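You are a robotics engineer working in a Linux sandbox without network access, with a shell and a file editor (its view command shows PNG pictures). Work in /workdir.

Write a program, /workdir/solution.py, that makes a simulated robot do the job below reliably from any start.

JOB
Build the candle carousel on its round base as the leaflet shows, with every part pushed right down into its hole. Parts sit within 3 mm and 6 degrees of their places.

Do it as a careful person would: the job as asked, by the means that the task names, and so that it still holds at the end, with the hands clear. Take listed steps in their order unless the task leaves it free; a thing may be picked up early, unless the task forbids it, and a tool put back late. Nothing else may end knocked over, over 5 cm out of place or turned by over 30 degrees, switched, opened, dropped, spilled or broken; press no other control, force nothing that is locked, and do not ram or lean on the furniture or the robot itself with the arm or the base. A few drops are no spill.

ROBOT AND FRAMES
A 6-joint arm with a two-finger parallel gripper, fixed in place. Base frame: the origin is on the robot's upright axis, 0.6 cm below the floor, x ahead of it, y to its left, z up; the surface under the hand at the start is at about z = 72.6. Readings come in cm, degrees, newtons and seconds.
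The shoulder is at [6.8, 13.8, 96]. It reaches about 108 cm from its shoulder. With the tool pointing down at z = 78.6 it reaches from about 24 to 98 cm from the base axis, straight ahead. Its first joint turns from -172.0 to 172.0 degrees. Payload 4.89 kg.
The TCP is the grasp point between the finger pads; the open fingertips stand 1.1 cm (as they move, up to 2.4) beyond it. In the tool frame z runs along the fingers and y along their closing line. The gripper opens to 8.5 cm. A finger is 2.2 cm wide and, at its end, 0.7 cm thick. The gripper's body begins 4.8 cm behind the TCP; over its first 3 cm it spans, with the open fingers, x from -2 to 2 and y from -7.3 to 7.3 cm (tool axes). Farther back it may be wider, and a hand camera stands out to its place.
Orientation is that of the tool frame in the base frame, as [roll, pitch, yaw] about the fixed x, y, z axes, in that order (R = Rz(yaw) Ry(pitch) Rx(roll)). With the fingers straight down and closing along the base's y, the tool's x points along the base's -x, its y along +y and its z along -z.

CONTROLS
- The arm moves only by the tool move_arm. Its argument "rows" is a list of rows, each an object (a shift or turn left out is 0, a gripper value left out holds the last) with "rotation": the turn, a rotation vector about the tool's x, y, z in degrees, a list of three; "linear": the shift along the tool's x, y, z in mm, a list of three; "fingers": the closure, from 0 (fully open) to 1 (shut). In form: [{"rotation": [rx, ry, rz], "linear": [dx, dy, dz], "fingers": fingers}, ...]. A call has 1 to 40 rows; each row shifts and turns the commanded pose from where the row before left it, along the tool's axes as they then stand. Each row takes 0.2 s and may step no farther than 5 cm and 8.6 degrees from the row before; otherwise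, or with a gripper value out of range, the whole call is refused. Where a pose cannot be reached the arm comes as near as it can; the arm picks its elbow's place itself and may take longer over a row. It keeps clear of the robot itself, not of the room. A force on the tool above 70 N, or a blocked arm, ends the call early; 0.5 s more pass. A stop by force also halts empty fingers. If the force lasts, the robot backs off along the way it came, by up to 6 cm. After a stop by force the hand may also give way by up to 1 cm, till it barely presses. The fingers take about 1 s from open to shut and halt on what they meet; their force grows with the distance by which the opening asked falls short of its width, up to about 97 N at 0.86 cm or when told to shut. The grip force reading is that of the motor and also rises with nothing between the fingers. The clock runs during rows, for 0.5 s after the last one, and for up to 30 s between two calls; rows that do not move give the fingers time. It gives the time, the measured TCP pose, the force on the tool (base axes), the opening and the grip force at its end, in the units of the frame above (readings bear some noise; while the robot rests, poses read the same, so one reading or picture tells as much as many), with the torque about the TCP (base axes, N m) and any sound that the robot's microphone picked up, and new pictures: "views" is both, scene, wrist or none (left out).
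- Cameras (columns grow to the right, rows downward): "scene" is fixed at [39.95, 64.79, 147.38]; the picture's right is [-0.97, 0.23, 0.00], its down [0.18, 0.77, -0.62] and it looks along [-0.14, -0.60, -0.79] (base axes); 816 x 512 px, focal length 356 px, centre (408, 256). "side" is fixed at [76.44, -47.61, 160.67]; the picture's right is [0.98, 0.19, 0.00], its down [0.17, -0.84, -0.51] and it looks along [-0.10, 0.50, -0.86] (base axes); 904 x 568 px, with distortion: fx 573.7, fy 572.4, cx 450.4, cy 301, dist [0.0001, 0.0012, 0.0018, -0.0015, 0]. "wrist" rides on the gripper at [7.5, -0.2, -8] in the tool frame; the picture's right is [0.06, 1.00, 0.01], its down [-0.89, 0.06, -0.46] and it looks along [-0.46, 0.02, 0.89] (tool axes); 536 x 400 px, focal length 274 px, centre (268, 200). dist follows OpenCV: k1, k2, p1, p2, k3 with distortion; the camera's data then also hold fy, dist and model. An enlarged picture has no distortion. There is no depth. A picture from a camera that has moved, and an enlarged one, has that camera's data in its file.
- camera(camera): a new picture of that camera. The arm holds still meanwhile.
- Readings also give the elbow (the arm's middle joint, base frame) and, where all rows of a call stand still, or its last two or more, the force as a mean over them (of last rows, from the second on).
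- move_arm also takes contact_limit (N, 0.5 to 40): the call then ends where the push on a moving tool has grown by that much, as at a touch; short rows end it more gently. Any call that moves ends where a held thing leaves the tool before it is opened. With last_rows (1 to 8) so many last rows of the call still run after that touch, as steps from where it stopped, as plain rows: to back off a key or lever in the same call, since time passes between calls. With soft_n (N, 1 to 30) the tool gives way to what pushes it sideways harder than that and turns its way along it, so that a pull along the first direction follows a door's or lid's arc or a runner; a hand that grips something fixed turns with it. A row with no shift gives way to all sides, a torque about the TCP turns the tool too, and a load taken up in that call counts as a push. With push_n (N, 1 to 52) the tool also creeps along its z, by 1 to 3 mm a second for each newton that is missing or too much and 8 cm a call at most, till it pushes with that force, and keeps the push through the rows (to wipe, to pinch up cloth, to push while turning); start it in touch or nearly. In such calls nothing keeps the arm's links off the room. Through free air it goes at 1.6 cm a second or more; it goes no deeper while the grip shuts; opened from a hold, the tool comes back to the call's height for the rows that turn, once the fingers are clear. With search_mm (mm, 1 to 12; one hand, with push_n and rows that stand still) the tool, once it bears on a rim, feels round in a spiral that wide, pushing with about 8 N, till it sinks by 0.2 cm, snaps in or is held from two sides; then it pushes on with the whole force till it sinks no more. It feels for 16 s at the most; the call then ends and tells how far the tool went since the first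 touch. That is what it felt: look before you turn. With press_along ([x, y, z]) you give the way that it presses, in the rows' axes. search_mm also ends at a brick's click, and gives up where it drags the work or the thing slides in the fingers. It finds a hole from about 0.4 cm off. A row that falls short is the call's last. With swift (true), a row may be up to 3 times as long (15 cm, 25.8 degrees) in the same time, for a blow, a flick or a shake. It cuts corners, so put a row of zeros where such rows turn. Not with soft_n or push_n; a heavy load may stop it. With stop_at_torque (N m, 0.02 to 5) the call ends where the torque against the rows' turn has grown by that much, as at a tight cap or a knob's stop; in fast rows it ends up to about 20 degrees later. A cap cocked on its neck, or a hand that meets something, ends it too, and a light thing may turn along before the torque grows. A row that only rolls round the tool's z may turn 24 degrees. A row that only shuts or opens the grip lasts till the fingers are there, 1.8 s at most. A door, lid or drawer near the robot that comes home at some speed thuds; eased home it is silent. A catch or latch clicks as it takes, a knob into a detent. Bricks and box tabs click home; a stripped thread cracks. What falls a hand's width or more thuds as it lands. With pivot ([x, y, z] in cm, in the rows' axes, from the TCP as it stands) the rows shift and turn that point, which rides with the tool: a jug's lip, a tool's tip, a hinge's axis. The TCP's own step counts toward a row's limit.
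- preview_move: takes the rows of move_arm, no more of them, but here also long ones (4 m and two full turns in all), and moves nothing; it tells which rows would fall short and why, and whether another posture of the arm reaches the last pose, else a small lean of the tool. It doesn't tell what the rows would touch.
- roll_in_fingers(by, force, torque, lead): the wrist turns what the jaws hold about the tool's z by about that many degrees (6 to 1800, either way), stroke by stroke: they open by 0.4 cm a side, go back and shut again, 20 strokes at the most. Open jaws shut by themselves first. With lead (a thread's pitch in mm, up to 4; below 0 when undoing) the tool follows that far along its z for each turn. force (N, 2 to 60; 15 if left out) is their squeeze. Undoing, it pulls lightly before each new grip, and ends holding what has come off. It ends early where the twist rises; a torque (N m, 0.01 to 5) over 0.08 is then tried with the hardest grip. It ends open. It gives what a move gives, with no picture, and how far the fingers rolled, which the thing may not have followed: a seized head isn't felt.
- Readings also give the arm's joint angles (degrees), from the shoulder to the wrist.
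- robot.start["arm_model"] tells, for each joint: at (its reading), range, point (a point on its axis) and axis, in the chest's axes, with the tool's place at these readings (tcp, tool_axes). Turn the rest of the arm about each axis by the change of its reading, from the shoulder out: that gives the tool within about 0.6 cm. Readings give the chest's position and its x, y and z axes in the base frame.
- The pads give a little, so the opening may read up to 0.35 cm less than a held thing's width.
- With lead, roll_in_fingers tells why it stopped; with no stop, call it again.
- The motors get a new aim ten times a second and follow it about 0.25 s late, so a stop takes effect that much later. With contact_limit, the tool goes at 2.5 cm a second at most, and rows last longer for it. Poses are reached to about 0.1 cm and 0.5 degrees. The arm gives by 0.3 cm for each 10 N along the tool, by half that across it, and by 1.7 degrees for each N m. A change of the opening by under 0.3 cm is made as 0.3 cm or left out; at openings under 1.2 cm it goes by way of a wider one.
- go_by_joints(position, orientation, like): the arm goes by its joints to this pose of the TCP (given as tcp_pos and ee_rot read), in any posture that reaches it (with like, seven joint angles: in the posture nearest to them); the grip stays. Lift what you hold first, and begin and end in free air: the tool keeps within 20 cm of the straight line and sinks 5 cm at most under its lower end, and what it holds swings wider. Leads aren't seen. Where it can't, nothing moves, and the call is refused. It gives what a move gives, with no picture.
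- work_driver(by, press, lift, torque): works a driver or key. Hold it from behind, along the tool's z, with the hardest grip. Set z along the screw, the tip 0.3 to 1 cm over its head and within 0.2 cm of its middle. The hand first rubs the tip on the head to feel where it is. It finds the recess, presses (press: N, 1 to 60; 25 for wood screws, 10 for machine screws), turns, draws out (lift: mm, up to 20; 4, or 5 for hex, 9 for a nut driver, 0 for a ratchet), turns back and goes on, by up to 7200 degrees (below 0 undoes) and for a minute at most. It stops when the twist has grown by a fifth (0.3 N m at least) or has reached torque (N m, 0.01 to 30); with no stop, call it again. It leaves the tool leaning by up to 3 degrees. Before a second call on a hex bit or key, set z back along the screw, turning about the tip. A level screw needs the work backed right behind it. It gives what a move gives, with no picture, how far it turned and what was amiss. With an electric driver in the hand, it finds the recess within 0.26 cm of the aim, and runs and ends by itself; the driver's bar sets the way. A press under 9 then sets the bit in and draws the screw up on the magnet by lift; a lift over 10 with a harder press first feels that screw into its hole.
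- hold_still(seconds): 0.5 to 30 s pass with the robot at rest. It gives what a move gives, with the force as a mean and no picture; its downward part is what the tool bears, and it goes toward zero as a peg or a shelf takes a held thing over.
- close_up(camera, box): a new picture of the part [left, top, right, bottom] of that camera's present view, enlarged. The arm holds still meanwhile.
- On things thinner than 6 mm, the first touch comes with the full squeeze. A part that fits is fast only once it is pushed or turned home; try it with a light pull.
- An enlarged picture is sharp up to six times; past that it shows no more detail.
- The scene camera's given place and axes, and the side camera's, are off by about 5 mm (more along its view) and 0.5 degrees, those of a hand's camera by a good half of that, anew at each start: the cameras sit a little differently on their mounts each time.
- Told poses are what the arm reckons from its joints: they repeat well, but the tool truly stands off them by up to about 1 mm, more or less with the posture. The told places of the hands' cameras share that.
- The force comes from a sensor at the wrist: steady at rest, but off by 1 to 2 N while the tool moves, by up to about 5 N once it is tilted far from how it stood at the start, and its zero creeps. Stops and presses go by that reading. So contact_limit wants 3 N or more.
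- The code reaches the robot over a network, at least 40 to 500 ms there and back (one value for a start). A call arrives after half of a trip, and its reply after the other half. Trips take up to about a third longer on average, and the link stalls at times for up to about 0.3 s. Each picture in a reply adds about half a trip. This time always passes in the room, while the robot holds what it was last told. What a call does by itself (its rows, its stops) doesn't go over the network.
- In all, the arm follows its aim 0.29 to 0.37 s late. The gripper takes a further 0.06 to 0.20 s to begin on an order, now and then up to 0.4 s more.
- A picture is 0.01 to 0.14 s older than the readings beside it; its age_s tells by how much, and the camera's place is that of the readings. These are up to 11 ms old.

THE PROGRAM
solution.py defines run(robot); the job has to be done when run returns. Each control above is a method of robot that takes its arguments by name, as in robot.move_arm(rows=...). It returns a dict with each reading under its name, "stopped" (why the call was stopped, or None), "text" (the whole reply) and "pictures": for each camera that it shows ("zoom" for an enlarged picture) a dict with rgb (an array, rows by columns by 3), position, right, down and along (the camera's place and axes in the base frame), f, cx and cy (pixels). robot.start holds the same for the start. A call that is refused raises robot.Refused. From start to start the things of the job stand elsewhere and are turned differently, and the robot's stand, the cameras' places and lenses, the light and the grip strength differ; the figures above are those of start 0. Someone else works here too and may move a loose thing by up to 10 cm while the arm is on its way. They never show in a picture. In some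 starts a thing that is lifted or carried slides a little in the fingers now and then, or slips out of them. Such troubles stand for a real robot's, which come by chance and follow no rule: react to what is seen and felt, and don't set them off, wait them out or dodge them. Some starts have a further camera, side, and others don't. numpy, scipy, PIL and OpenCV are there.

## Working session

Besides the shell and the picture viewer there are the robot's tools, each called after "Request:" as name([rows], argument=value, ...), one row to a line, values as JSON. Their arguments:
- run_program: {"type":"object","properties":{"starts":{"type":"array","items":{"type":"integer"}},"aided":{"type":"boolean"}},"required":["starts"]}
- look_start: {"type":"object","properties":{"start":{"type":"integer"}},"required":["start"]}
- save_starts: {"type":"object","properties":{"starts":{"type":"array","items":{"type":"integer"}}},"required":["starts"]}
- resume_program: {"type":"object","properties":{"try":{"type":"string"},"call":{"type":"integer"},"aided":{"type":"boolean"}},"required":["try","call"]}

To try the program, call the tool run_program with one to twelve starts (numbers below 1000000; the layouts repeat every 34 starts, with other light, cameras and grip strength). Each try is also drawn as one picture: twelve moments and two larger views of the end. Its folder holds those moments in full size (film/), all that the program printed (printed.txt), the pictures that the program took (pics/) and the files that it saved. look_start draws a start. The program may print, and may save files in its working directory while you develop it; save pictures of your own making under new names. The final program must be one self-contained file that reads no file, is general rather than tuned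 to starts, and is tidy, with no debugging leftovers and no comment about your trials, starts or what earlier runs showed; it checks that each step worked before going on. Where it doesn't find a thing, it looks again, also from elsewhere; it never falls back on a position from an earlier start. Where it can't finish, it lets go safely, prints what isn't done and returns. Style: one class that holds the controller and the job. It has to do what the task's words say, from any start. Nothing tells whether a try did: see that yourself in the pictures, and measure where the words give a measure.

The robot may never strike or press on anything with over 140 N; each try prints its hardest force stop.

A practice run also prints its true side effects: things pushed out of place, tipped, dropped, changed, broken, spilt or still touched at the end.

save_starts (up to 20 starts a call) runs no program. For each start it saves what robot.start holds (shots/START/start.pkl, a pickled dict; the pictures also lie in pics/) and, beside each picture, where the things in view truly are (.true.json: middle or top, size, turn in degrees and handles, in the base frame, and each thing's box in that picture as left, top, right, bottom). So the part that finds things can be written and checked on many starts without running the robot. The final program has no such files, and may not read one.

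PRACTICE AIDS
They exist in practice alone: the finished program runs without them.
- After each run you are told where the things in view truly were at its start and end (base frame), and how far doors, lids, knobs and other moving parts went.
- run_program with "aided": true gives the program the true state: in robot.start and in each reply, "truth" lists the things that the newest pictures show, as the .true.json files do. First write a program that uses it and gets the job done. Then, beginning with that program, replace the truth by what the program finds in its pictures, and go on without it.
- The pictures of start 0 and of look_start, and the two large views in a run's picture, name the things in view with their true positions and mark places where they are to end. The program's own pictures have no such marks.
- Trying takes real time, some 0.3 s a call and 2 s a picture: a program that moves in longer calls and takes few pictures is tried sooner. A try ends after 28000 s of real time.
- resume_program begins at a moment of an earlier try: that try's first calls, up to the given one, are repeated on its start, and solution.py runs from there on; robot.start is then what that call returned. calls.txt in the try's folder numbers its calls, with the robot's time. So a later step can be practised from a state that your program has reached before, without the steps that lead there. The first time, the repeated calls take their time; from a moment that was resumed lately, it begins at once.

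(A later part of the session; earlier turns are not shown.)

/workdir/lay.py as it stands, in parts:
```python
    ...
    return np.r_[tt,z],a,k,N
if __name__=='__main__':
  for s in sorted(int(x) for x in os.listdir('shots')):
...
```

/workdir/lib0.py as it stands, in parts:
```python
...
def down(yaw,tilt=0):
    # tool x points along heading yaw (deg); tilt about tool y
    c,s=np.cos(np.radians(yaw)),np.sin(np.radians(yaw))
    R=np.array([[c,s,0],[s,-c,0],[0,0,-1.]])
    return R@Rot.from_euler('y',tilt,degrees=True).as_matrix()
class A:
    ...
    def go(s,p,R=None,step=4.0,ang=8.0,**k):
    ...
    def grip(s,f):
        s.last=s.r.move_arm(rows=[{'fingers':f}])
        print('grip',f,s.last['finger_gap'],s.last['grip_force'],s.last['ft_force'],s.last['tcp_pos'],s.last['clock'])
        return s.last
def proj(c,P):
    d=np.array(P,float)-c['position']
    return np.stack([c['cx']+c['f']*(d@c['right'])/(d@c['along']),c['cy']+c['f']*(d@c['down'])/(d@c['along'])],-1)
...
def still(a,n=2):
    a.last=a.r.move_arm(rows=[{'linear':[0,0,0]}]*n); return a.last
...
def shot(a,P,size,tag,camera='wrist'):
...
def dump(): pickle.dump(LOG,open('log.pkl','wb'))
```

View /workdir/v/a.png

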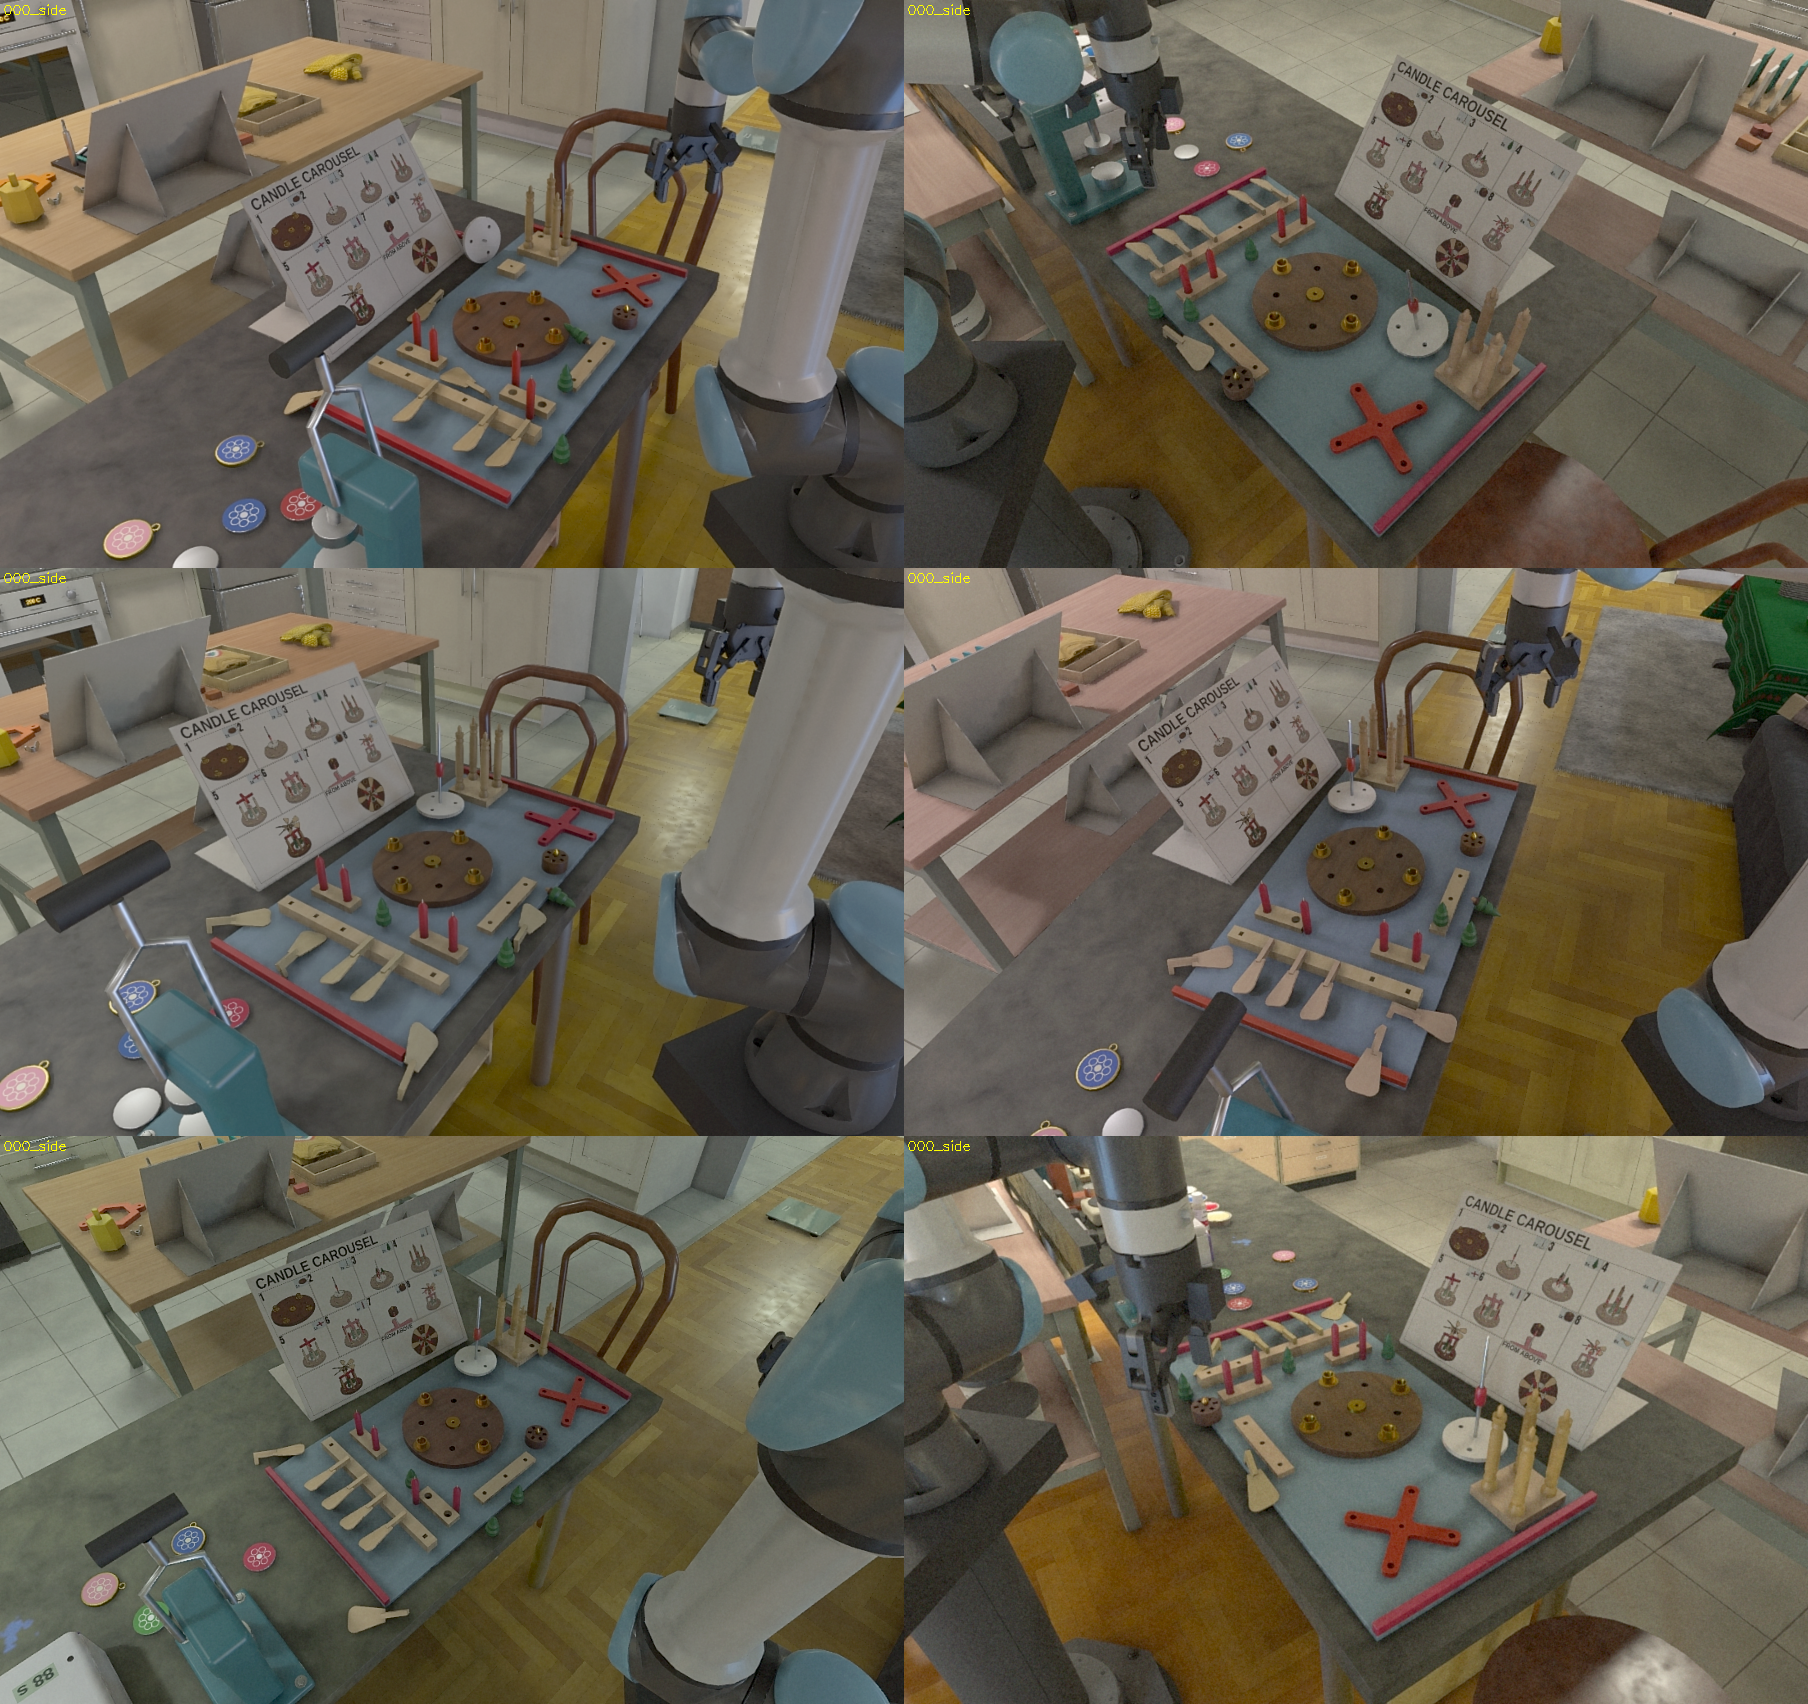

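```bash
cd /workdir; ls runs/006_start0/pics | head -20; cat > dv.py <<'E'
import pickle,numpy as np,cv2
def load(run): return pickle.load(open(f'/workdir/runs/{run}/log.pkl','rb'))
def mont(ims,cols=3,out='v/a.png',g=0.75,labels=None,size=None):
    h,w=ims[0].shape[:2] if size is None else size[::-1]
    ims=[cv2.resize((255*(i/255.)**g).astype(np.uint8),(w,h),interpolation=cv2.INTER_AREA if i.shape[0]>h else cv2.INTER_CUBIC) for i in ims]
    for k,i in enumerate(ims): cv2.putText(i,str(labels[k] if labels is not None else k),(3,14),0,0.45,(255,255,0),1)
    while len(ims)%cols: ims.append(np.zeros_like(ims[0]))
    cv2.imwrite('/workdir/'+out,np.vstack([np.hstack(ims[i:i+cols]) for i in range(0,len(ims),cols)])[...,::-1])
E
python3 -c "
from dv import *
a=load('006_start0');b=load('006_start34')
mont([x[i]['pic']['rgb'] for x in (a,b) for i in (0,1,8,10,12,16)],g=1)"
```

```text
000_scene.json
000_scene.png
000_side.json
000_side.png
000_wrist.json
000_wrist.png
003_zoom.json
003_zoom.png
004_zoom.json
004_zoom.png
008_zoom.json
008_zoom.png
009_zoom.json
009_zoom.png
012_zoom.json
012_zoom.png
013_zoom.json
013_zoom.png
017_zoom.json
017_zoom.png
```

View /workdir/v/a.png

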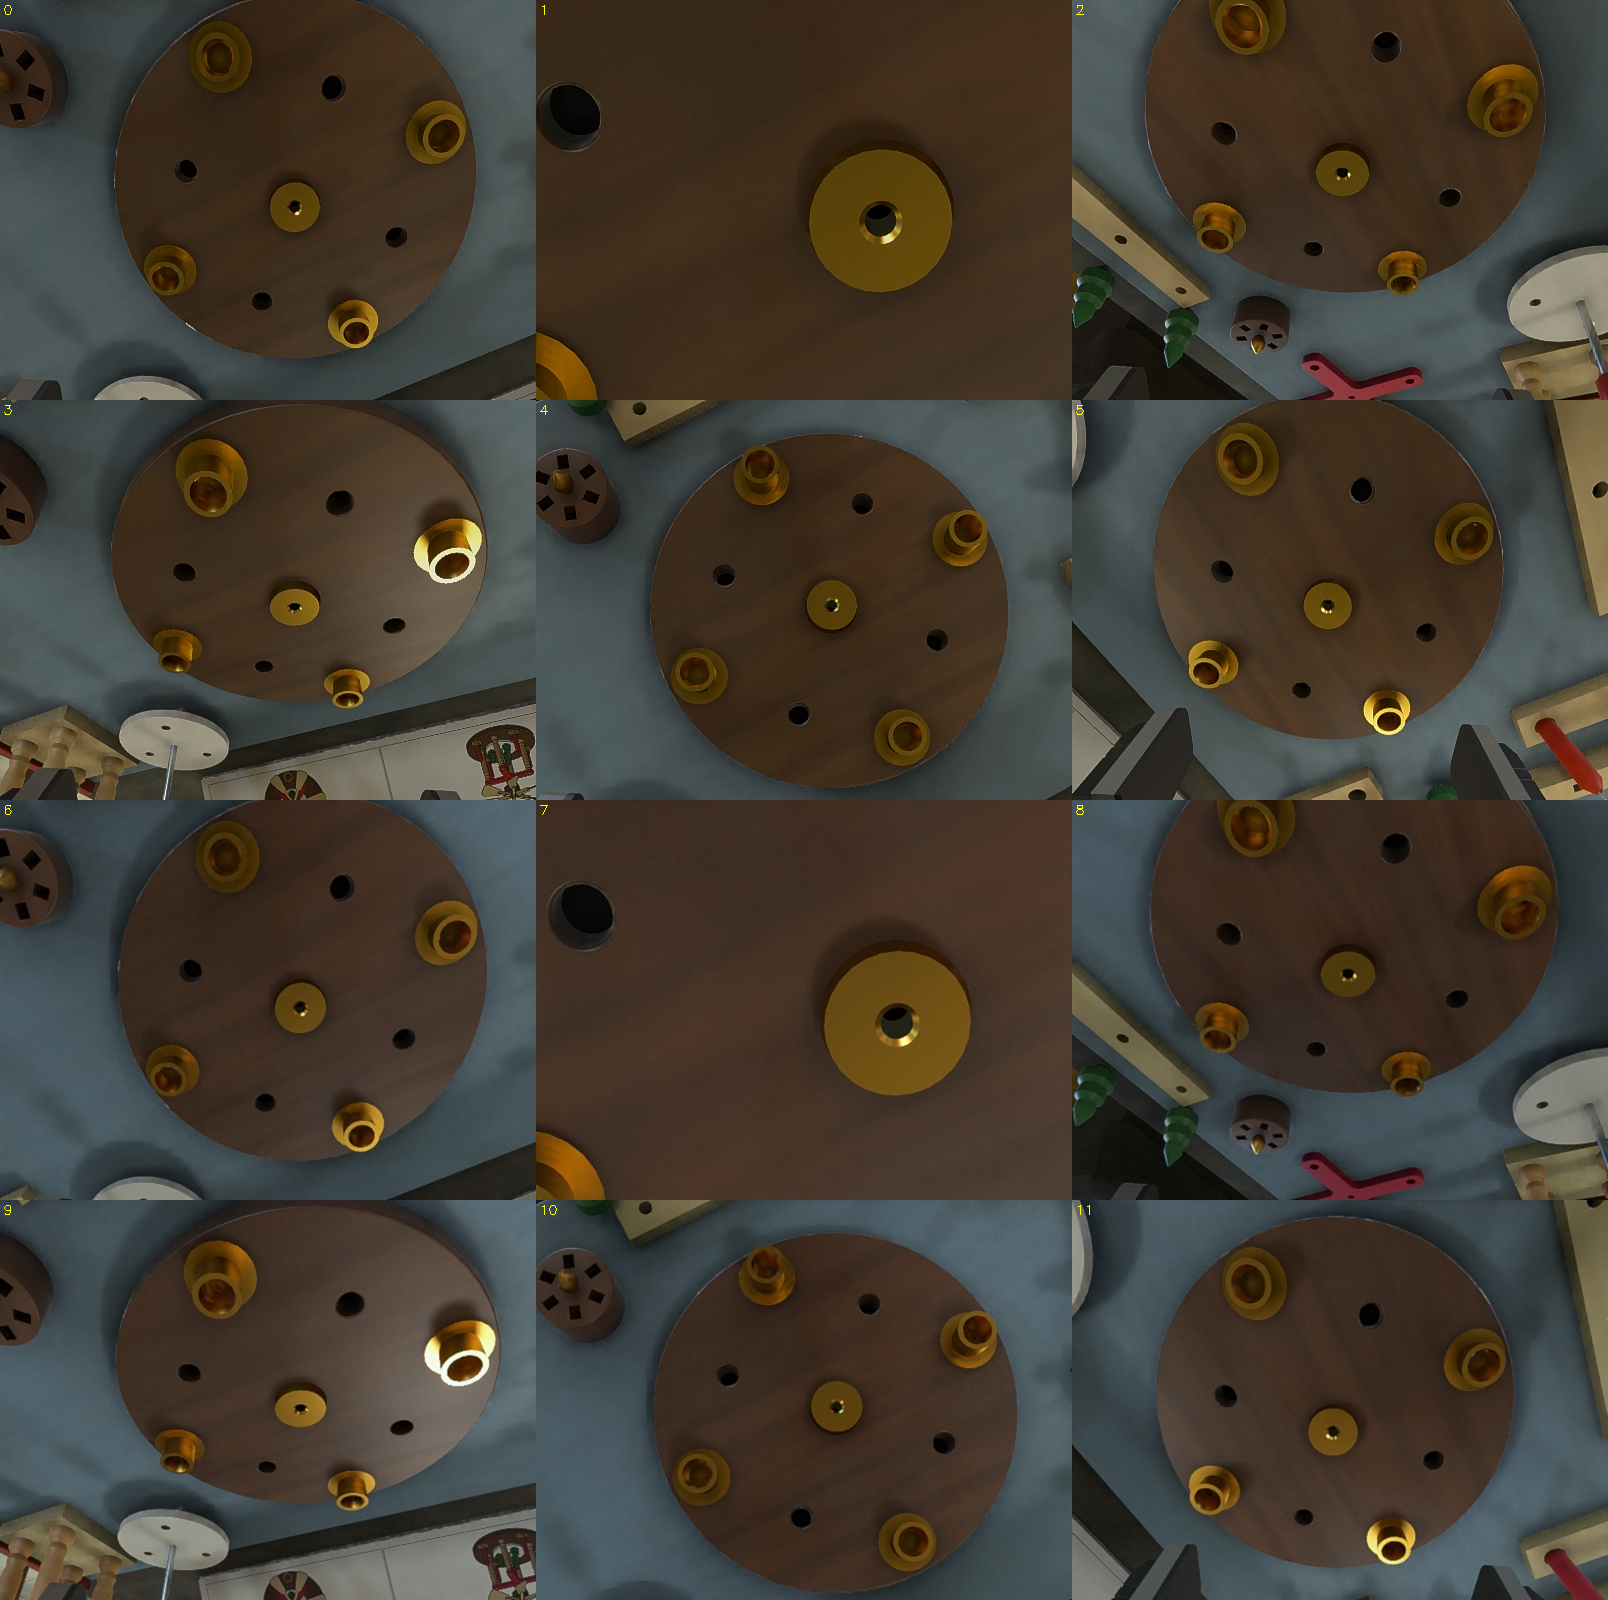

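```bash
cd /workdir; mkdir -p src; cat > cal0.py <<'E'
from dv import *
from scipy.spatial.transform import Rotation as Rot
from scipy.optimize import least_squares
import sys
def camRT(p,h=None):
    R=np.stack([p['right'],p['down'],p['along']],1); u,_,v=np.linalg.svd(R); R=u@v; t=np.array(p['position'],float)
    if h is not None: t=t+R@h[:3]; R=R@Rot.from_rotvec(h[3:6]).as_matrix()
    return R,t
def pr(p,P,h=None):
    R,t=camRT(p,h); q=(P-t)@R
    f=p['f']*(1+h[6] if h is not None and len(h)>6 else 1)
    o=h[7] if h is not None and len(h)>7 else -0.5
    return q[...,:2]/q[...,2:]*f+[p['cx']+o,p['cy']+o]
def edges(img,u,n,L):
    d=np.arange(-L-1,L+1.01,0.5)
    xy=(u[:,None]+n[:,None]*d[None,:,None]).astype(np.float32)
    s=cv2.remap(img,xy[...,0],xy[...,1],cv2.INTER_CUBIC,borderMode=cv2.BORDER_REPLICATE)
    g=np.linalg.norm(s[:,2:]-s[:,:-2],axis=2); d=d[1:-1]
    i=g[:,1:-1].argmax(1)+1; k=np.arange(len(u))
    a,b,c=g[k,i-1],g[k,i],g[k,i+1]
    off=d[i]+0.25*(a-c)/np.minimum(a-2*b+c,-1e-6)
    H,W=img.shape[:2]
    ok=(u[:,0]>L+2)&(u[:,0]<W-L-3)&(u[:,1]>L+2)&(u[:,1]<H-L-3)&(b>4)&(b>=a)&(b>=c)
    return off,ok
def circles(x):
    bx,by,bz,yaw,R,rh,ah,rc,zc,ri,rcup,af,zf,ao,ai,zt=x
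    C=[(0,0,0,R),(0,0,zc,rc),(0,0,zc,ri)]
    for k in range(4):
        a=yaw+k*np.pi/2
        C+=[(rh*np.cos(a+np.pi/4),rh*np.sin(a+np.pi/4),0,ah)]
        C+=[(rcup*np.cos(a),rcup*np.sin(a),z,r) for z,r in ((zf,af),(zt,ao),(zt,ai))]
    t=np.linspace(0,2*np.pi,48,endpoint=False); e=np.stack([np.cos(t),np.sin(t),0*t],1)
    P=np.concatenate([np.array(c[:3])+e*c[3] for c in C])+[bx,by,bz]
    T=np.tile(np.stack([-np.sin(t),np.cos(t),0*t],1),(len(C),1))
    return P,T
if __name__=='__main__':
  for run in ('006_start0','006_start34'):
    A=load(run); pics=[a['pic'] for a in A]
    ims=[cv2.GaussianBlur(p['rgb'].astype(np.float32),(0,0),0.7) for p in pics]
    x=np.array([69,4.5,75.2,np.radians(25),10.6,6.65,0.58,1.43,0.8,0.42,8.7,1.55,0.1,1.0,0.72,1.6]); h=np.zeros(8); h[7]=-0.5
    # start from the dark holes
    obs=[]
    for j in range(0,len(pics),2):
        g=cv2.GaussianBlur(ims[j][...,0],(0,0),2); m=(g<0.55*cv2.medianBlur(g.astype(np.uint8),51)).astype(np.uint8)
        n,l,st,ce=cv2.connectedComponentsWithStats(m)
        for k in range(4):
            P=circles(x)[0].reshape(-1,48,3).mean(1)[3+4*k]; u=pr(pics[j],P); d=np.linalg.norm(ce[1:]-u,axis=1)
            if d.min()<25: obs.append((j,3+4*k,ce[1+d.argmin()]))
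    def f0(v):
        xx=x.copy(); xx[[0,1,2,3,5]]=v[:5]; P=circles(xx)[0].reshape(-1,48,3).mean(1)
        return np.concatenate([pr(pics[j],P[k],v[5:])-u for j,k,u in obs])
    r=least_squares(f0,np.r_[x[[0,1,2,3,5]],h[:6]],loss='soft_l1'); x[[0,1,2,3,5]]=r.x[:5]; h[:6]=r.x[5:]; print(r.x.round(3),np.abs(r.fun).mean())
    for L in (5,4,3,3,2,2):
        P,T=circles(x); cor=[]
        for p,im in zip(pics,ims):
            u=pr(p,P,h); t=pr(p,P+0.01*T,h)-u; n=np.stack([t[:,1],-t[:,0]],1); n/=np.linalg.norm(n,axis=1)[:,None]
            off,ok=edges(im,u,n,L*(1.5 if p['f']>800 else 1)); cor.append((ok,(u+n*off[:,None])[ok],n[ok]))
        def f(v):
            P,_=circles(v[:16]); return np.concatenate([((pr(p,P[ok],v[16:])-u)*n).sum(1) for p,(ok,u,n) in zip(pics,cor)])
        r=least_squares(f,np.r_[x,h],loss='cauchy',f_scale=0.2*L,x_scale='jac',max_nfev=15); x=r.x[:16]; h=r.x[16:]
    np.set_printoptions(suppress=True,linewidth=200)
    print(x.round(3),np.degrees(x[3]),h.round(4),np.median(np.abs(r.fun)))
    P,_=circles(x); out=[]
    for j,(p,(ok,u,n)) in enumerate(zip(pics,cor)):
        r=least_squares(lambda d:((pr(p,P[ok]+[d[0],d[1],0],h)-u)*n).sum(1),[0,0],loss='cauchy',f_scale=0.4)
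        print(j,(r.x*10).round(2),np.median(np.abs(r.fun)).round(2),end=' | ')
        im=cv2.resize(p['rgb'],None,fx=2,fy=2,interpolation=cv2.INTER_CUBIC)
        for q in pr(p,P,h): cv2.circle(im,tuple(np.round((q*2+0.5)*8).astype(int)),4,(0,255,0),-1,cv2.LINE_AA,3)
        out.append(im)
    print(); np.save(f'h_{run[9:]}.npy',h)
  mont([out[i] for i in (0,1,10,11)],2,size=(900,672))
E
python3 cal0.py
```

```text
[ 6.9643e+01  4.6480e+00  7.4955e+01  5.5600e-01  6.5550e+00  1.6200e-01
  3.1400e-01 -3.5500e-01  3.0000e-03  9.0000e-03 -9.0000e-03] 0.22984863334996977
[69.653  4.658 75.013  0.551 10.59   6.602  0.64   1.455  0.576  0.316  8.717  1.649  0.236  0.814  0.814  1.699] 31.585594976763083 [ 0.1736  0.2972 -0.4548  0.001   0.0075 -0.0041 -0.002  -0.482 ] 0.2502015453296196
0 [-0.02 -0.02] 0.17 | 1 [ 0.11 -0.01] 0.33 | 2 [ 0.08 -0.12] 0.18 | 3 [ 0.11 -0.14] 0.34 | 4 [0.13 0.07] 0.2 | 5 [0.15 0.17] 0.29 | 6 [-0.05  0.01] 0.17 | 7 [0.01 0.05] 0.42 | 8 [0.02 0.18] 0.26 | 9 [0.05 0.1 ] 0.7 | 10 [0.01 0.04] 0.22 | 11 [-0.2  -0.02] 0.71 | 12 [-0.15 -0.09] 0.21 | 13 [-0.21  0.02] 0.44 | 14 [-0.09 -0.  ] 0.15 | 15 [-0.06  0.05] 1.31 | 16 [-0.11  0.11] 0.18 | 17 [-0.11  0.13] 0.54 | 18 [ 0.05 -0.  ] 0.14 | 19 [-0.03  0.03] 0.41 | 20 [-0.03  0.06] 0.13 | 21 [0.01 0.06] 0.43 | 22 [ 0.   -0.15] 0.16 | 23 [ 0.12 -0.14] 0.29 | 
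[69.573  4.565 74.865  0.549  6.578  0.018 -0.106  0.033 -0.002 -0.002  0.001] 0.2761476895305087
[69.565  4.563 74.927  0.548 10.586  6.596  0.635  1.458  0.55   0.313  8.716  1.651  0.23   0.81   0.81   1.687] 31.38067939867346 [ 0.013  -0.1069  0.0251 -0.0024 -0.0017  0.0026 -0.0016 -0.5156] 0.2972846817313339
0 [-0.07  0.02] 0.18 | 1 [0.05 0.  ] 0.39 | 2 [-0.17  0.03] 0.19 | 3 [-0.1  -0.03] 0.43 | 4 [-0.09 -0.17] 0.18 | 5 [-0.03 -0.17] 0.31 | 6 [0.16 0.1 ] 0.19 | 7 [0.18 0.1 ] 0.41 | 8 [0.16 0.02] 0.24 | 9 [0.16 0.21] 0.62 | 10 [0.05 0.28] 0.25 | 11 [-0.41  0.18] 0.54 | 12 [-0.06 -0.12] 0.15 | 13 [-0.21 -0.05] 0.42 | 14 [ 0.33 -0.05] 0.22 | 15 [ 0.37 -0.1 ] 1.46 | 16 [-0.05  0.17] 0.2 | 17 [-0.05  0.03] 0.47 | 18 [ 0.01 -0.13] 0.14 | 19 [-0.03 -0.03] 0.41 | 20 [-0.06  0.07] 0.14 | 21 [-0.04  0.19] 0.38 | 22 [ 0.05 -0.05] 0.21 | 23 [0.14 0.01] 0.38 | 
```

View /workdir/v/a.png

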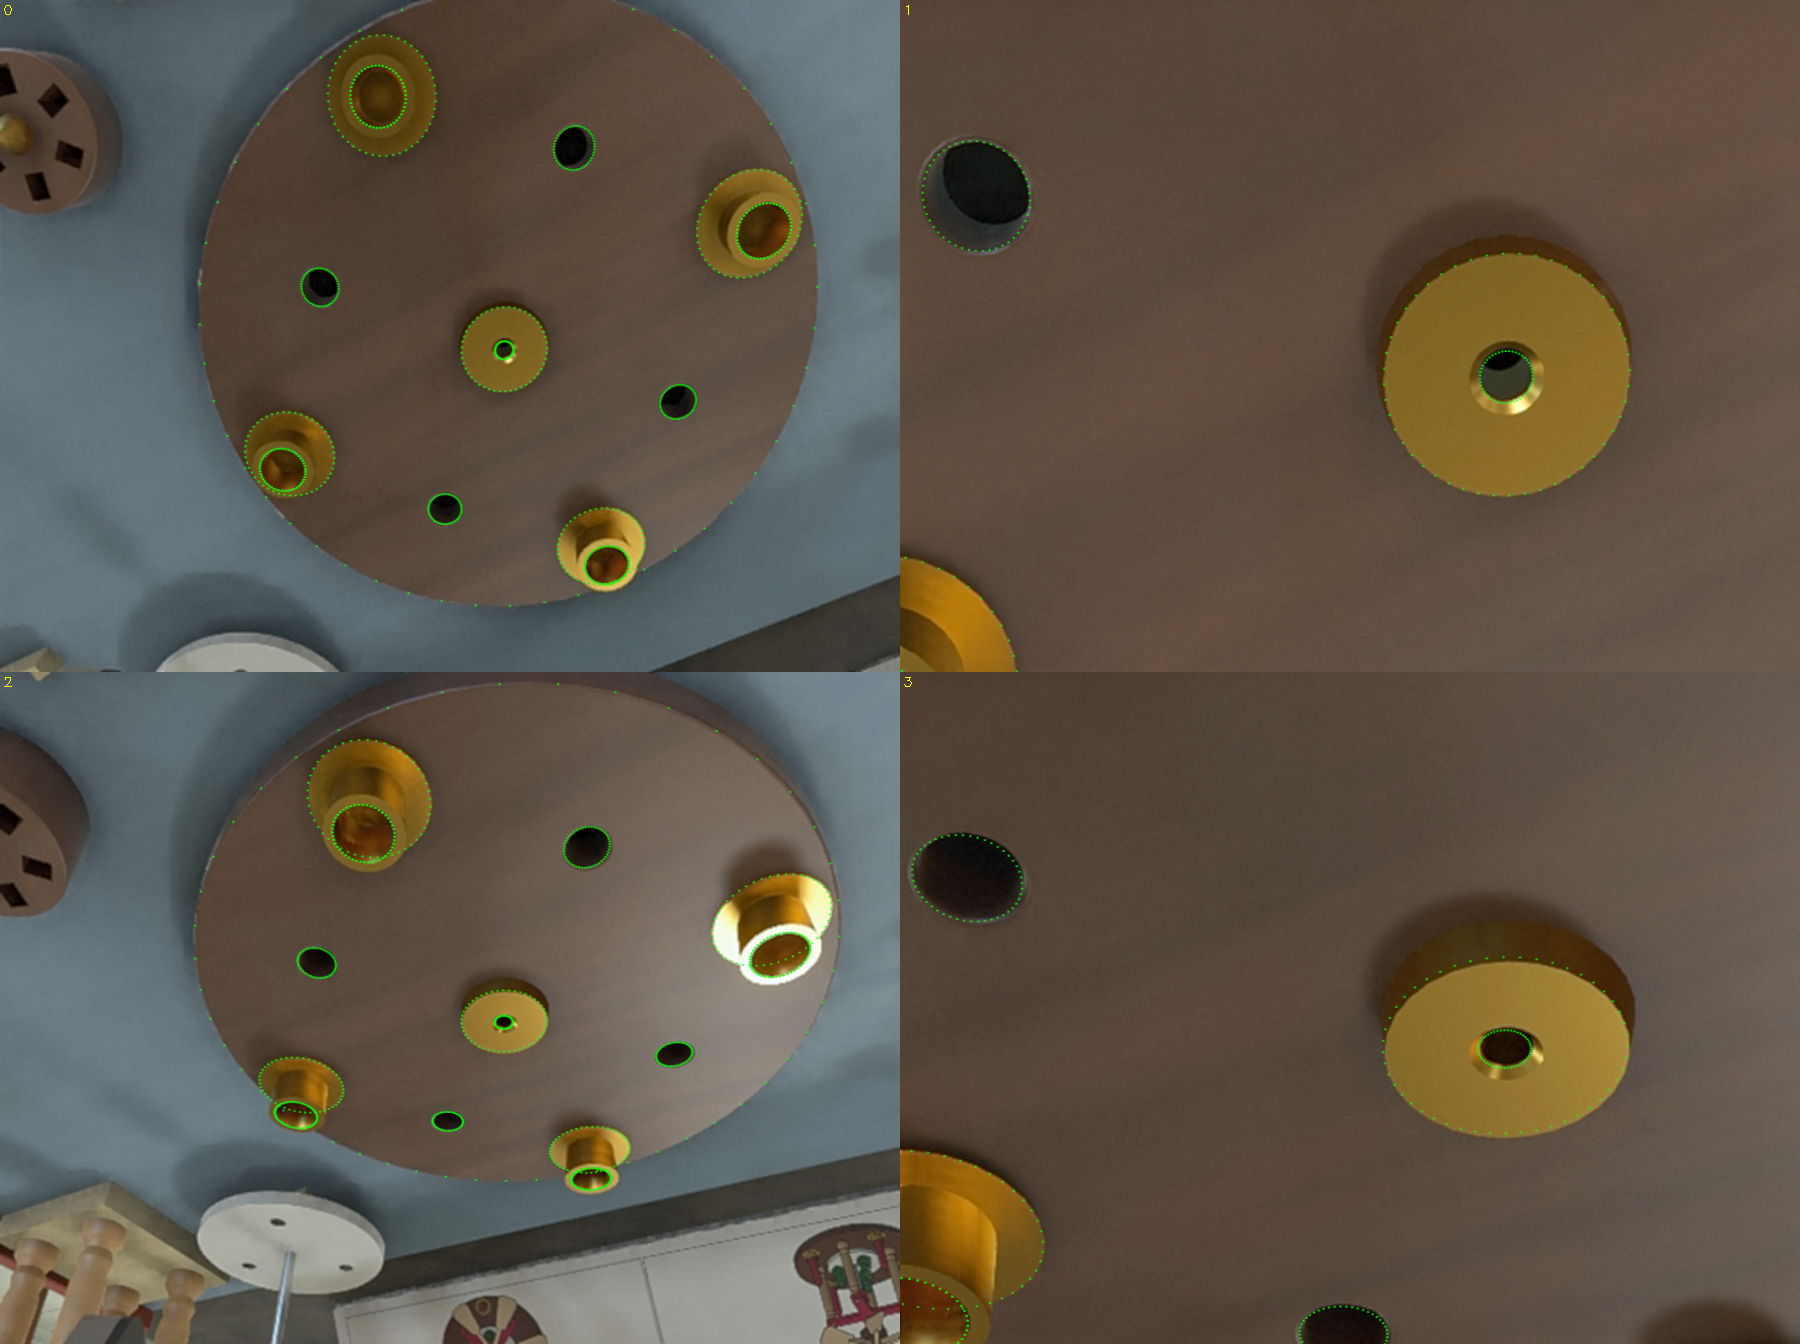

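```bash
cd /workdir; cat >> lib0.py <<'E'
def show_pose(a,ang=0):
    s=a.r.start['pictures']['side']
    P=np.array([70,-20,115.])
    al=P-s['position']; al/=np.linalg.norm(al)
    z=np.cross(al,s['right']); z/=np.linalg.norm(z); z*=-np.sign(z[2])
    x=-al; return P,np.stack([x,np.cross(z,x),z],1)@Rot.from_euler('z',ang,degrees=True).as_matrix()
def tr(a,name):
    r=a.r.camera(camera='side')
    for t in r['truth']['things'] if isinstance(r['truth'],dict) else r['truth']:
        if name in t['name']: print('  T',t['name'],t['centre'],t['yaw'],t['tilt'],t['foot_top_z'])
def brief(r):
    print('  |'.join(l for l in r['text'].split('\n') if not l.startswith(('chest','elbow','joint'))))
def sync(a):
    a.p=np.array(a.last['tcp_pos'],float)
E
cat lib0.py > solution.py; cat >> solution.py <<'E'
def run(robot):
    a=A(robot)
    P,R=show_pose(a,0)
    a.go(P,R); still(a)
    shot(a,P-R[:,2]*12,36,'grip','side')
    for f in (0,0.2,0.4,0.6,0.7,0.8,0.9,1):
        a.grip(f); still(a); print(a.last['finger_gap'],a.last['grip_force']); shot(a,P-R[:,2]*4,16,'gripf','side')
    robot.camera(camera='wrist')
    P,R=show_pose(a,90)
    a.go(P,R); still(a)
    shot(a,P-R[:,2]*12,36,'grip','side')
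    shot(a,P-R[:,2]*5,18,'grips','side')
    a.grip(0.7)
    R0=down(180)
    a.go([87,-4.5,105],R0); a.go([87,-4.5,92.3],R0); a.grip(1); tr(a,'turntable')
    a.go([87,-4.5,96],R0,step=1); tr(a,'turntable');a.go([75,-4.5,118],R0)
    a.go(P-R[:,2]*9,R); still(a); shot(a,P,22,'tt','side'); shot(a,P+R[:,2]*7,9,'tt','side'); tr(a,'turntable')
    a.go([69.6,4.6,115],R0); a.go([69.6,4.6,95],R0); still(a); tr(a,'turntable');shot(a,[69.6,4.6,84],20,'ttw')
    brief(a.go([69.6,4.6,91],R0,step=0.2,contact_limit=5)); tr(a,'turntable')
    a.last=robot.move_arm(rows=[{}]*10,push_n=15); brief(a.last); tr(a,'turntable')
    a.last=robot.move_arm(rows=[{}]*10,push_n=30); brief(a.last); tr(a,'turntable')
    a.last=robot.move_arm(rows=[{}]*3); brief(a.last)
    for i in range(6):
        a.last=robot.move_arm(rows=[{'linear':[0,0,-2]},{},{}]); brief(a.last)
    tr(a,'turntable')
    a.last=robot.move_arm(rows=[{}]*10,push_n=10); brief(a.last)
    brief(a.grip(0.7)); sync(a); a.go([69.6,4.6,105],R0); tr(a,'turntable')
    dump()
E
```

```text
(no output)
```

Request:
run_program(starts=[0], aided=true)

```text
start 0: the program ran to its end; ended at 75 s after 68 calls; force stops 0; side effects: none; picture: runs/007_start0/film.png
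truly, at the start (base frame, cm): carousel turntable middle [87.0, -4.5, 83.5], turned -84.0 degrees; small turned tree middle [57.7, -10.7, 76.4], turned -114.0 degrees; small turned tree middle [51.7, -7.5, 75.5], turned -85.0 degrees; small turned tree middle [59.4, 20.5, 76.4], turned 138.0 degrees; turned pillar middle [87.1, -14.4, 81.5], turned -59.0 degrees; turned pillar middle [92.3, -11.3, 81.5], turned 90.0 degrees; turned pillar middle [89.9, -19.0, 81.5], turned -59.0 degrees; turned pillar middle [95.1, -15.8, 81.5], turned 125.0 degrees; carousel cross middle [72.3, -22.8, 73.9], turned 36.0 degrees; thin candle middle [48.7, 10.1, 77.3], turned 103.0 degrees; thin candle middle [53.2, 12.9, 77.3], turned -16.0 degrees; thin candle middle [64.7, 22.5, 77.3], turned 4.0 degrees; thin candle middle [70.9, 23.7, 77.3], turned 76.0 degrees; vane hub middle [63.9, -10.9, 75.5], turned 132.0 degrees; wooden vane middle [41.2, 14.1, 74.2], turned -69.0 degrees; wooden vane middle [37.4, 27.9, 74.5], turned 159.0 degrees
truly, at the end (base frame, cm): carousel turntable middle [69.6, 4.5, 84.0], turned -82.0 degrees; small turned tree middle [57.7, -10.7, 76.4], turned -114.0 degrees; small turned tree middle [51.7, -7.5, 75.5], turned -85.0 degrees; small turned tree middle [59.4, 20.5, 76.4], turned 138.0 degrees; turned pillar middle [87.1, -14.4, 81.5], turned -59.0 degrees; turned pillar middle [92.3, -11.3, 81.5], turned 90.0 degrees; turned pillar middle [89.9, -19.0, 81.5], turned -59.0 degrees; turned pillar middle [95.1, -15.8, 81.5], turned 125.0 degrees; carousel cross middle [72.3, -22.8, 73.9], turned 36.0 degrees; thin candle middle [48.7, 10.1, 77.3], turned 103.0 degrees; thin candle middle [53.2, 12.9, 77.3], turned -16.0 degrees; thin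 candle middle [64.7, 22.5, 77.3], turned 4.0 degrees; thin candle middle [70.9, 23.7, 77.3], turned 76.0 degrees; vane hub middle [63.9, -10.9, 75.5], turned 132.0 degrees; wooden vane middle [41.2, 14.1, 74.2], turned -69.0 degrees; wooden vane middle [37.4, 27.9, 74.5], turned 158.0 degrees
|grip_force: 94.2
  T carousel turntable [69.6, 4.5, 84.0] -83.0 0 [74.3, 93.7]
clock: 59.4  |tcp_pos: [69.67, 4.63, 92.89]  |ee_rot: [-179.9, 0.1, -179.7]  |ft_force: [-4.6, 0.6, 29.1]  |mean force: [-4.58, 0.55, 27.77]  |moment: [0.14, 0.43, -0.01]  |finger_gap: 0.56  |grip_force: 94.4
  T carousel turntable [69.7, 4.5, 84.0] -82.0 0 [74.3, 93.8]
clock: 60.9  |tcp_pos: [69.67, 4.63, 92.89]  |ee_rot: [-179.9, 0.2, -179.8]  |ft_force: [-4.3, 0.7, 29.0]  |mean force: [-4.58, 0.65, 29.18]  |moment: [0.13, 0.43, -0.02]  |finger_gap: 0.56  |grip_force: 94.4
clock: 62.2  |tcp_pos: [69.63, 4.63, 92.89]  |ee_rot: [-179.9, 0.3, -179.8]  |ft_force: [-3.5, 0.0, 25.7]  |mean force: [-3.4, 0.08, 24.67]  |moment: [0.09, 0.25, -0.03]  |finger_gap: 0.56  |grip_force: 93.7
clock: 63.5  |tcp_pos: [69.67, 4.63, 92.89]  |ee_rot: [-179.9, 0.2, -179.8]  |ft_force: [-3.0, 0.8, 21.8]  |mean force: [-3.24, 0.85, 21.67]  |moment: [0.06, 0.29, -0.03]  |finger_gap: 0.56  |grip_force: 94.2
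clock: 64.8  |tcp_pos: [69.63, 4.63, 92.89]  |ee_rot: [-179.9, 0.4, -179.8]  |ft_force: [-1.7, 0.3, 17.2]  |mean force: [-1.88, 0.16, 17.25]  |moment: [0.01, 0.18, -0.03]  |finger_gap: 0.56  |grip_force: 94.7
clock: 66.2  |tcp_pos: [69.66, 4.63, 92.89]  |ee_rot: [-179.9, 0.3, -179.8]  |ft_force: [-1.8, 0.7, 13.2]  |mean force: [-1.86, 0.8, 13.23]  |moment: [0.04, 0.14, -0.02]  |finger_gap: 0.56  |grip_force: 94.5
clock: 67.5  |tcp_pos: [69.67, 4.63, 92.89]  |ee_rot: [-179.9, 0.2, -179.8]  |ft_force: [-1.3, 0.8, 8.9]  |mean force: [-1.39, 0.71, 8.96]  |moment: [0.0, 0.11, -0.02]  |finger_gap: 0.56  |grip_force: 94.5
clock: 68.8  |tcp_pos: [69.62, 4.65, 92.89]  |ee_rot: [-179.9, 0.4, -179.7]  |ft_force: [0.3, 0.4, 4.4]  |mean force: [0.24, 0.2, 4.44]  |moment: [-0.02, -0.02, -0.02]  |finger_gap: 0.56  |grip_force: 94.4
  T carousel turntable [69.6, 4.5, 84.0] -82.0 0 [74.3, 93.7]
clock: 71.7  |tcp_pos: [69.65, 4.63, 92.89]  |ee_rot: [-179.9, 0.3, -179.7]  |ft_force: [-1.2, 0.0, 9.1]  |mean force: [-1.25, 0.11, 8.62]  |moment: [0.08, 0.05, -0.02]  |finger_gap: 0.56  |grip_force: 93.8
grip 0.7 2.6 0.2 [-0.6, -0.2, 0.0] [69.66, 4.64, 92.89] 73.4
clock: 73.4  |tcp_pos: [69.66, 4.64, 92.89]  |ee_rot: [-179.9, 0.3, -179.7]  |ft_force: [-0.6, -0.2, 0.0]  |mean force: [-0.44, -0.07, 0.29]  |moment: [0.03, -0.09, -0.01]  |finger_gap: 2.6  |grip_force: 0.2
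go [ 69.6   4.6 105. ] [69.56, 4.54, 104.56] [-180.0, -0.2, 179.8] [0.1, 0.5, -0.4] None 74.9
  T carousel turntable [69.6, 4.5, 84.0] -82.0 0 [74.3, 93.7]
```

```bash
cd /workdir; head -40 runs/007_start0/printed.txt | cut -c1-330; cat >> dv.py <<'E'
def ortho(p,o,ex,ey,xr,yr,ppc,grid=1.0,h=None):
    from cal0 import pr
    xs=np.arange(xr[0],xr[1],1/ppc); ys=np.arange(yr[0],yr[1],1/ppc)
    P=np.array(o)+xs[None,:,None]*ex+ys[:,None,None]*ey
    u=pr(p,P,h).astype(np.float32)
    im=cv2.remap(p['rgb'],u[...,0],u[...,1],cv2.INTER_CUBIC); im=(255*(im/255.)**0.55).astype(np.uint8)
    if grid:
        ov=im.copy()
        for x in np.arange(np.ceil(xr[0]/grid)*grid,xr[1],grid):
            c=int(round((x-xr[0])*ppc)); cv2.line(ov,(c,0),(c,len(ys)),(0,255,255) if abs(x)>1e-6 else (255,0,0),1)
        for y in np.arange(np.ceil(yr[0]/grid)*grid,yr[1],grid):
            c=int(round((y-yr[0])*ppc)); cv2.line(ov,(0,c),(len(xs),c),(0,255,255) if abs(y)>1e-6 else (255,0,0),1)
        im=cv2.addWeighted(im,0.72,ov,0.28,0)
        for x in np.arange(np.ceil(xr[0]/grid)*grid,xr[1],grid): cv2.putText(im,'%g'%round(x,2),(int((x-xr[0])*ppc)+1,len(ys)-4),0,0.35,(255,255,0),1)
        for y in np.arange(np.ceil(yr[0]/grid)*grid,yr[1],grid): cv2.putText(im,'%g'%round(y,2),(1,int((y-yr[0])*ppc)-1),0,0.35,(255,255,0),1)
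    return im
def save(ims,out='v/a.png'):
    H=max(i.shape[0] for i in ims)
    cv2.imwrite('/workdir/'+out,np.hstack([np.pad(i,((0,H-i.shape[0]),(0,4),(0,0))) for i in ims])[...,::-1])
def Rof(e):
    from scipy.spatial.transform import Rotation as Rot
    return Rot.from_euler('xyz',e,degrees=True).as_matrix()
E
python3 -c "
from dv import *
A=load('007_start0')
def v(i,ax,xr,yr,ppc,g):
    a=A[i];R=Rof(a['last']['ee_rot']);return ortho(a['pic'],a['last']['tcp_pos'],R[:,ax],R[:,2],xr,yr,ppc,g)
print([a['tag'] for a in A])
save([v(0,1,(-16,16),(-31,4),28,2),v(9,0,(-16,16),(-31,4),28,2)])
save([v(1,1,(-8,8),(-12,3.5),36,1),v(5,1,(-8,8),(-12,3.5),36,1),v(8,1,(-8,8),(-12,3.5),36,1)],'v/b.png')
save([v(10,0,(-6,12),(-14,3.5),45,1),v(11,0,(-6,6),(-2,20),45,1),v(12,0,(-5,5),(12,20),60,1)],'v/c.png')
"
```

```text
go [ 70. -20. 115.] [70.06, -20.02, 115.06] [177.9, -58.1, -76.5] [3.0, 1.6, 1.1] None 3.7
grip 0 8.52 0.1 [2.9, 1.7, 0.9] [70.08, -19.97, 115.02] 5.9
8.52 0.1
grip 0.2 6.84 0.1 [3.1, 1.7, 0.9] [70.08, -19.97, 115.02] 8.5
6.84 0.0
grip 0.4 5.12 0.1 [2.9, 2.0, 1.1] [70.08, -19.97, 115.02] 11.1
5.12 0.1
grip 0.6 3.44 0.1 [3.2, 1.9, 0.9] [70.08, -19.97, 115.02] 13.7
3.44 0.1
grip 0.7 2.52 0.0 [3.0, 1.7, 1.0] [70.08, -19.97, 115.02] 16.3
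2.52 0.0
grip 0.8 1.72 0.0 [2.8, 1.8, 1.0] [70.08, -19.97, 115.02] 18.7
1.72 0.4
grip 0.9 0.88 0.1 [3.0, 1.8, 1.0] [70.08, -19.97, 115.02] 21.1
0.88 0.1
grip 1 0.0 77.8 [3.2, 1.7, 0.8] [70.08, -19.97, 115.02] 23.9
0.0 76.5
go [ 70. -20. 115.] [70.03, -19.97, 115.01] [-121.7, -0.6, -168.1] [3.8, 1.8, 1.5] None 28.4
grip 0.7 2.6 0.1 [3.7, 1.9, 1.3] [70.02, -19.97, 115.01] 31.2
go [ 87.   -4.5 105. ] [87.0, -4.43, 105.02] [179.9, 0.0, -179.9] [-0.6, -0.5, -0.4] None 33.9
go [87.  -4.5 92.3] [87.04, -4.42, 92.3] [-180.0, 0.1, -179.9] [-0.2, -0.1, 0.4] None 35.4
grip 1 0.56 94.2 [0.0, 0.1, 0.5] [87.04, -4.41, 92.29] 37.1
  T carousel turntable [87.0, -4.5, 83.5] -84.0 0 [73.7, 93.2]
go [87.  -4.5 96. ] [86.98, -4.39, 95.99] [179.9, 0.0, -179.9] [0.1, -0.8, -1.3] None 38.8
  T carousel turntable [87.0, -4.5, 87.1] -84.0 0 [77.4, 96.8]
go [ 75.   -4.5 118. ] [75.01, -4.48, 117.98] [179.9, 0.0, -179.9] [-0.4, -0.6, -1.4] None 41.0
go [ 68.52 -12.5  119.74] [68.54, -12.45, 119.76] [-121.9, -0.7, -168.2] [3.6, 1.4, 0.5] None 43.4
  T carousel turntable [70.0, -19.9, 115.0] -65.0 58 [105.2, 124.8]
go [ 69.6   4.6 115. ] [69.58, 4.66, 114.94] [-179.8, 0.1, -179.8] [0.1, 0.1, -1.1] None 47.3
go [69.6  4.6 95. ] [69.64, 4.63, 94.98] [-179.8, 0.2, -179.7] [0.6, -0.5, -1.5] None 49.0
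  T carousel turntable [69.7, 4.5, 86.2] -83.0 0 [76.4, 95.9]
go [69.6  4.6 91. ] [69.63, 4.66, 92.89] [-179.8, 0.2, -179.7] [0.1, -0.2, -0.5] stopped in row 13: the force on the tool changed by as much as was asked; the commanded pose now lies on the row's line, as far along as the tool got 53.7
clock: 53.7  |tcp_pos: [69.63, 4.66, 92.89]  |ee_rot: [-179.8, 0.2, -179.7]  |ft_force: [0.1, -0.2, -0.5]  |moment: [0.07, 0.03, 0.01]  |finger_gap: 0.56  |grip_force: 94.2  |stopped in row 13: the force on the tool changed by as much as was asked; the commanded pose now lies on the row's line, as far along as the tool got
  T carousel turntable [69.6, 4.5, 84.0] -83.0 0 [74.3, 93.8]
clock: 56.5  |tcp_pos: [69.66, 4.63, 92.89]  |ee_rot: [-179.9, 0.1, -179.7]  |ft_force: [-2.4, 0.0, 14.4]  |mean force: [-2.25, -0.1, 13.44]  |moment: [0.12, 0.26, -0.01]  |finger_gap: 0.56  |grip_force: 94.2
  T carousel turntable [69.6, 4.5, 84.0] -83.0 0 [74.3, 93.7]
clock: 59.4  |tcp_pos: [69.67, 4.63, 92.89]  |ee_rot: [-179.9, 0.1, -179.7]  |ft_force: [-4.6, 0.6, 29.1]  |mean force: [-4.58, 0.55, 27.77]  |moment: [0.14, 0.43, -0.01]  |finger_gap: 0.56  |grip_force: 94.4
  T carousel turntable [69.7, 4.5, 84.0] -82.0 0 [74.3, 93.8]
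clock: 60.9  |tcp_pos: [69.67, 4.63, 92.89]  |ee_rot: [-179.9, 0.2, -179.8]  |ft_force: [-4.3, 0.7, 29.0]  |mean force: [-4.58, 0.65, 29.18]  |moment: [0.13, 0.43, -0.02]  |finger_gap: 0.56  |grip_force: 94.4
clock: 62.2  |tcp_pos: [69.63, 4.63, 92.89]  |ee_rot: [-179.9, 0.3, -179.8]  |ft_force: [-3.5, 0.0, 25.7]  |mean force: [-3.4, 0.08, 24.67]  |moment: [0.09, 0.25, -0.03]  |finger_gap: 0.56  |grip_force: 93.7
['grip', 'gripf', 'gripf', 'gripf', 'gripf', 'gripf', 'gripf', 'gripf', 'gripf', 'grip', 'grips', 'tt', 'tt', 'ttw']
```

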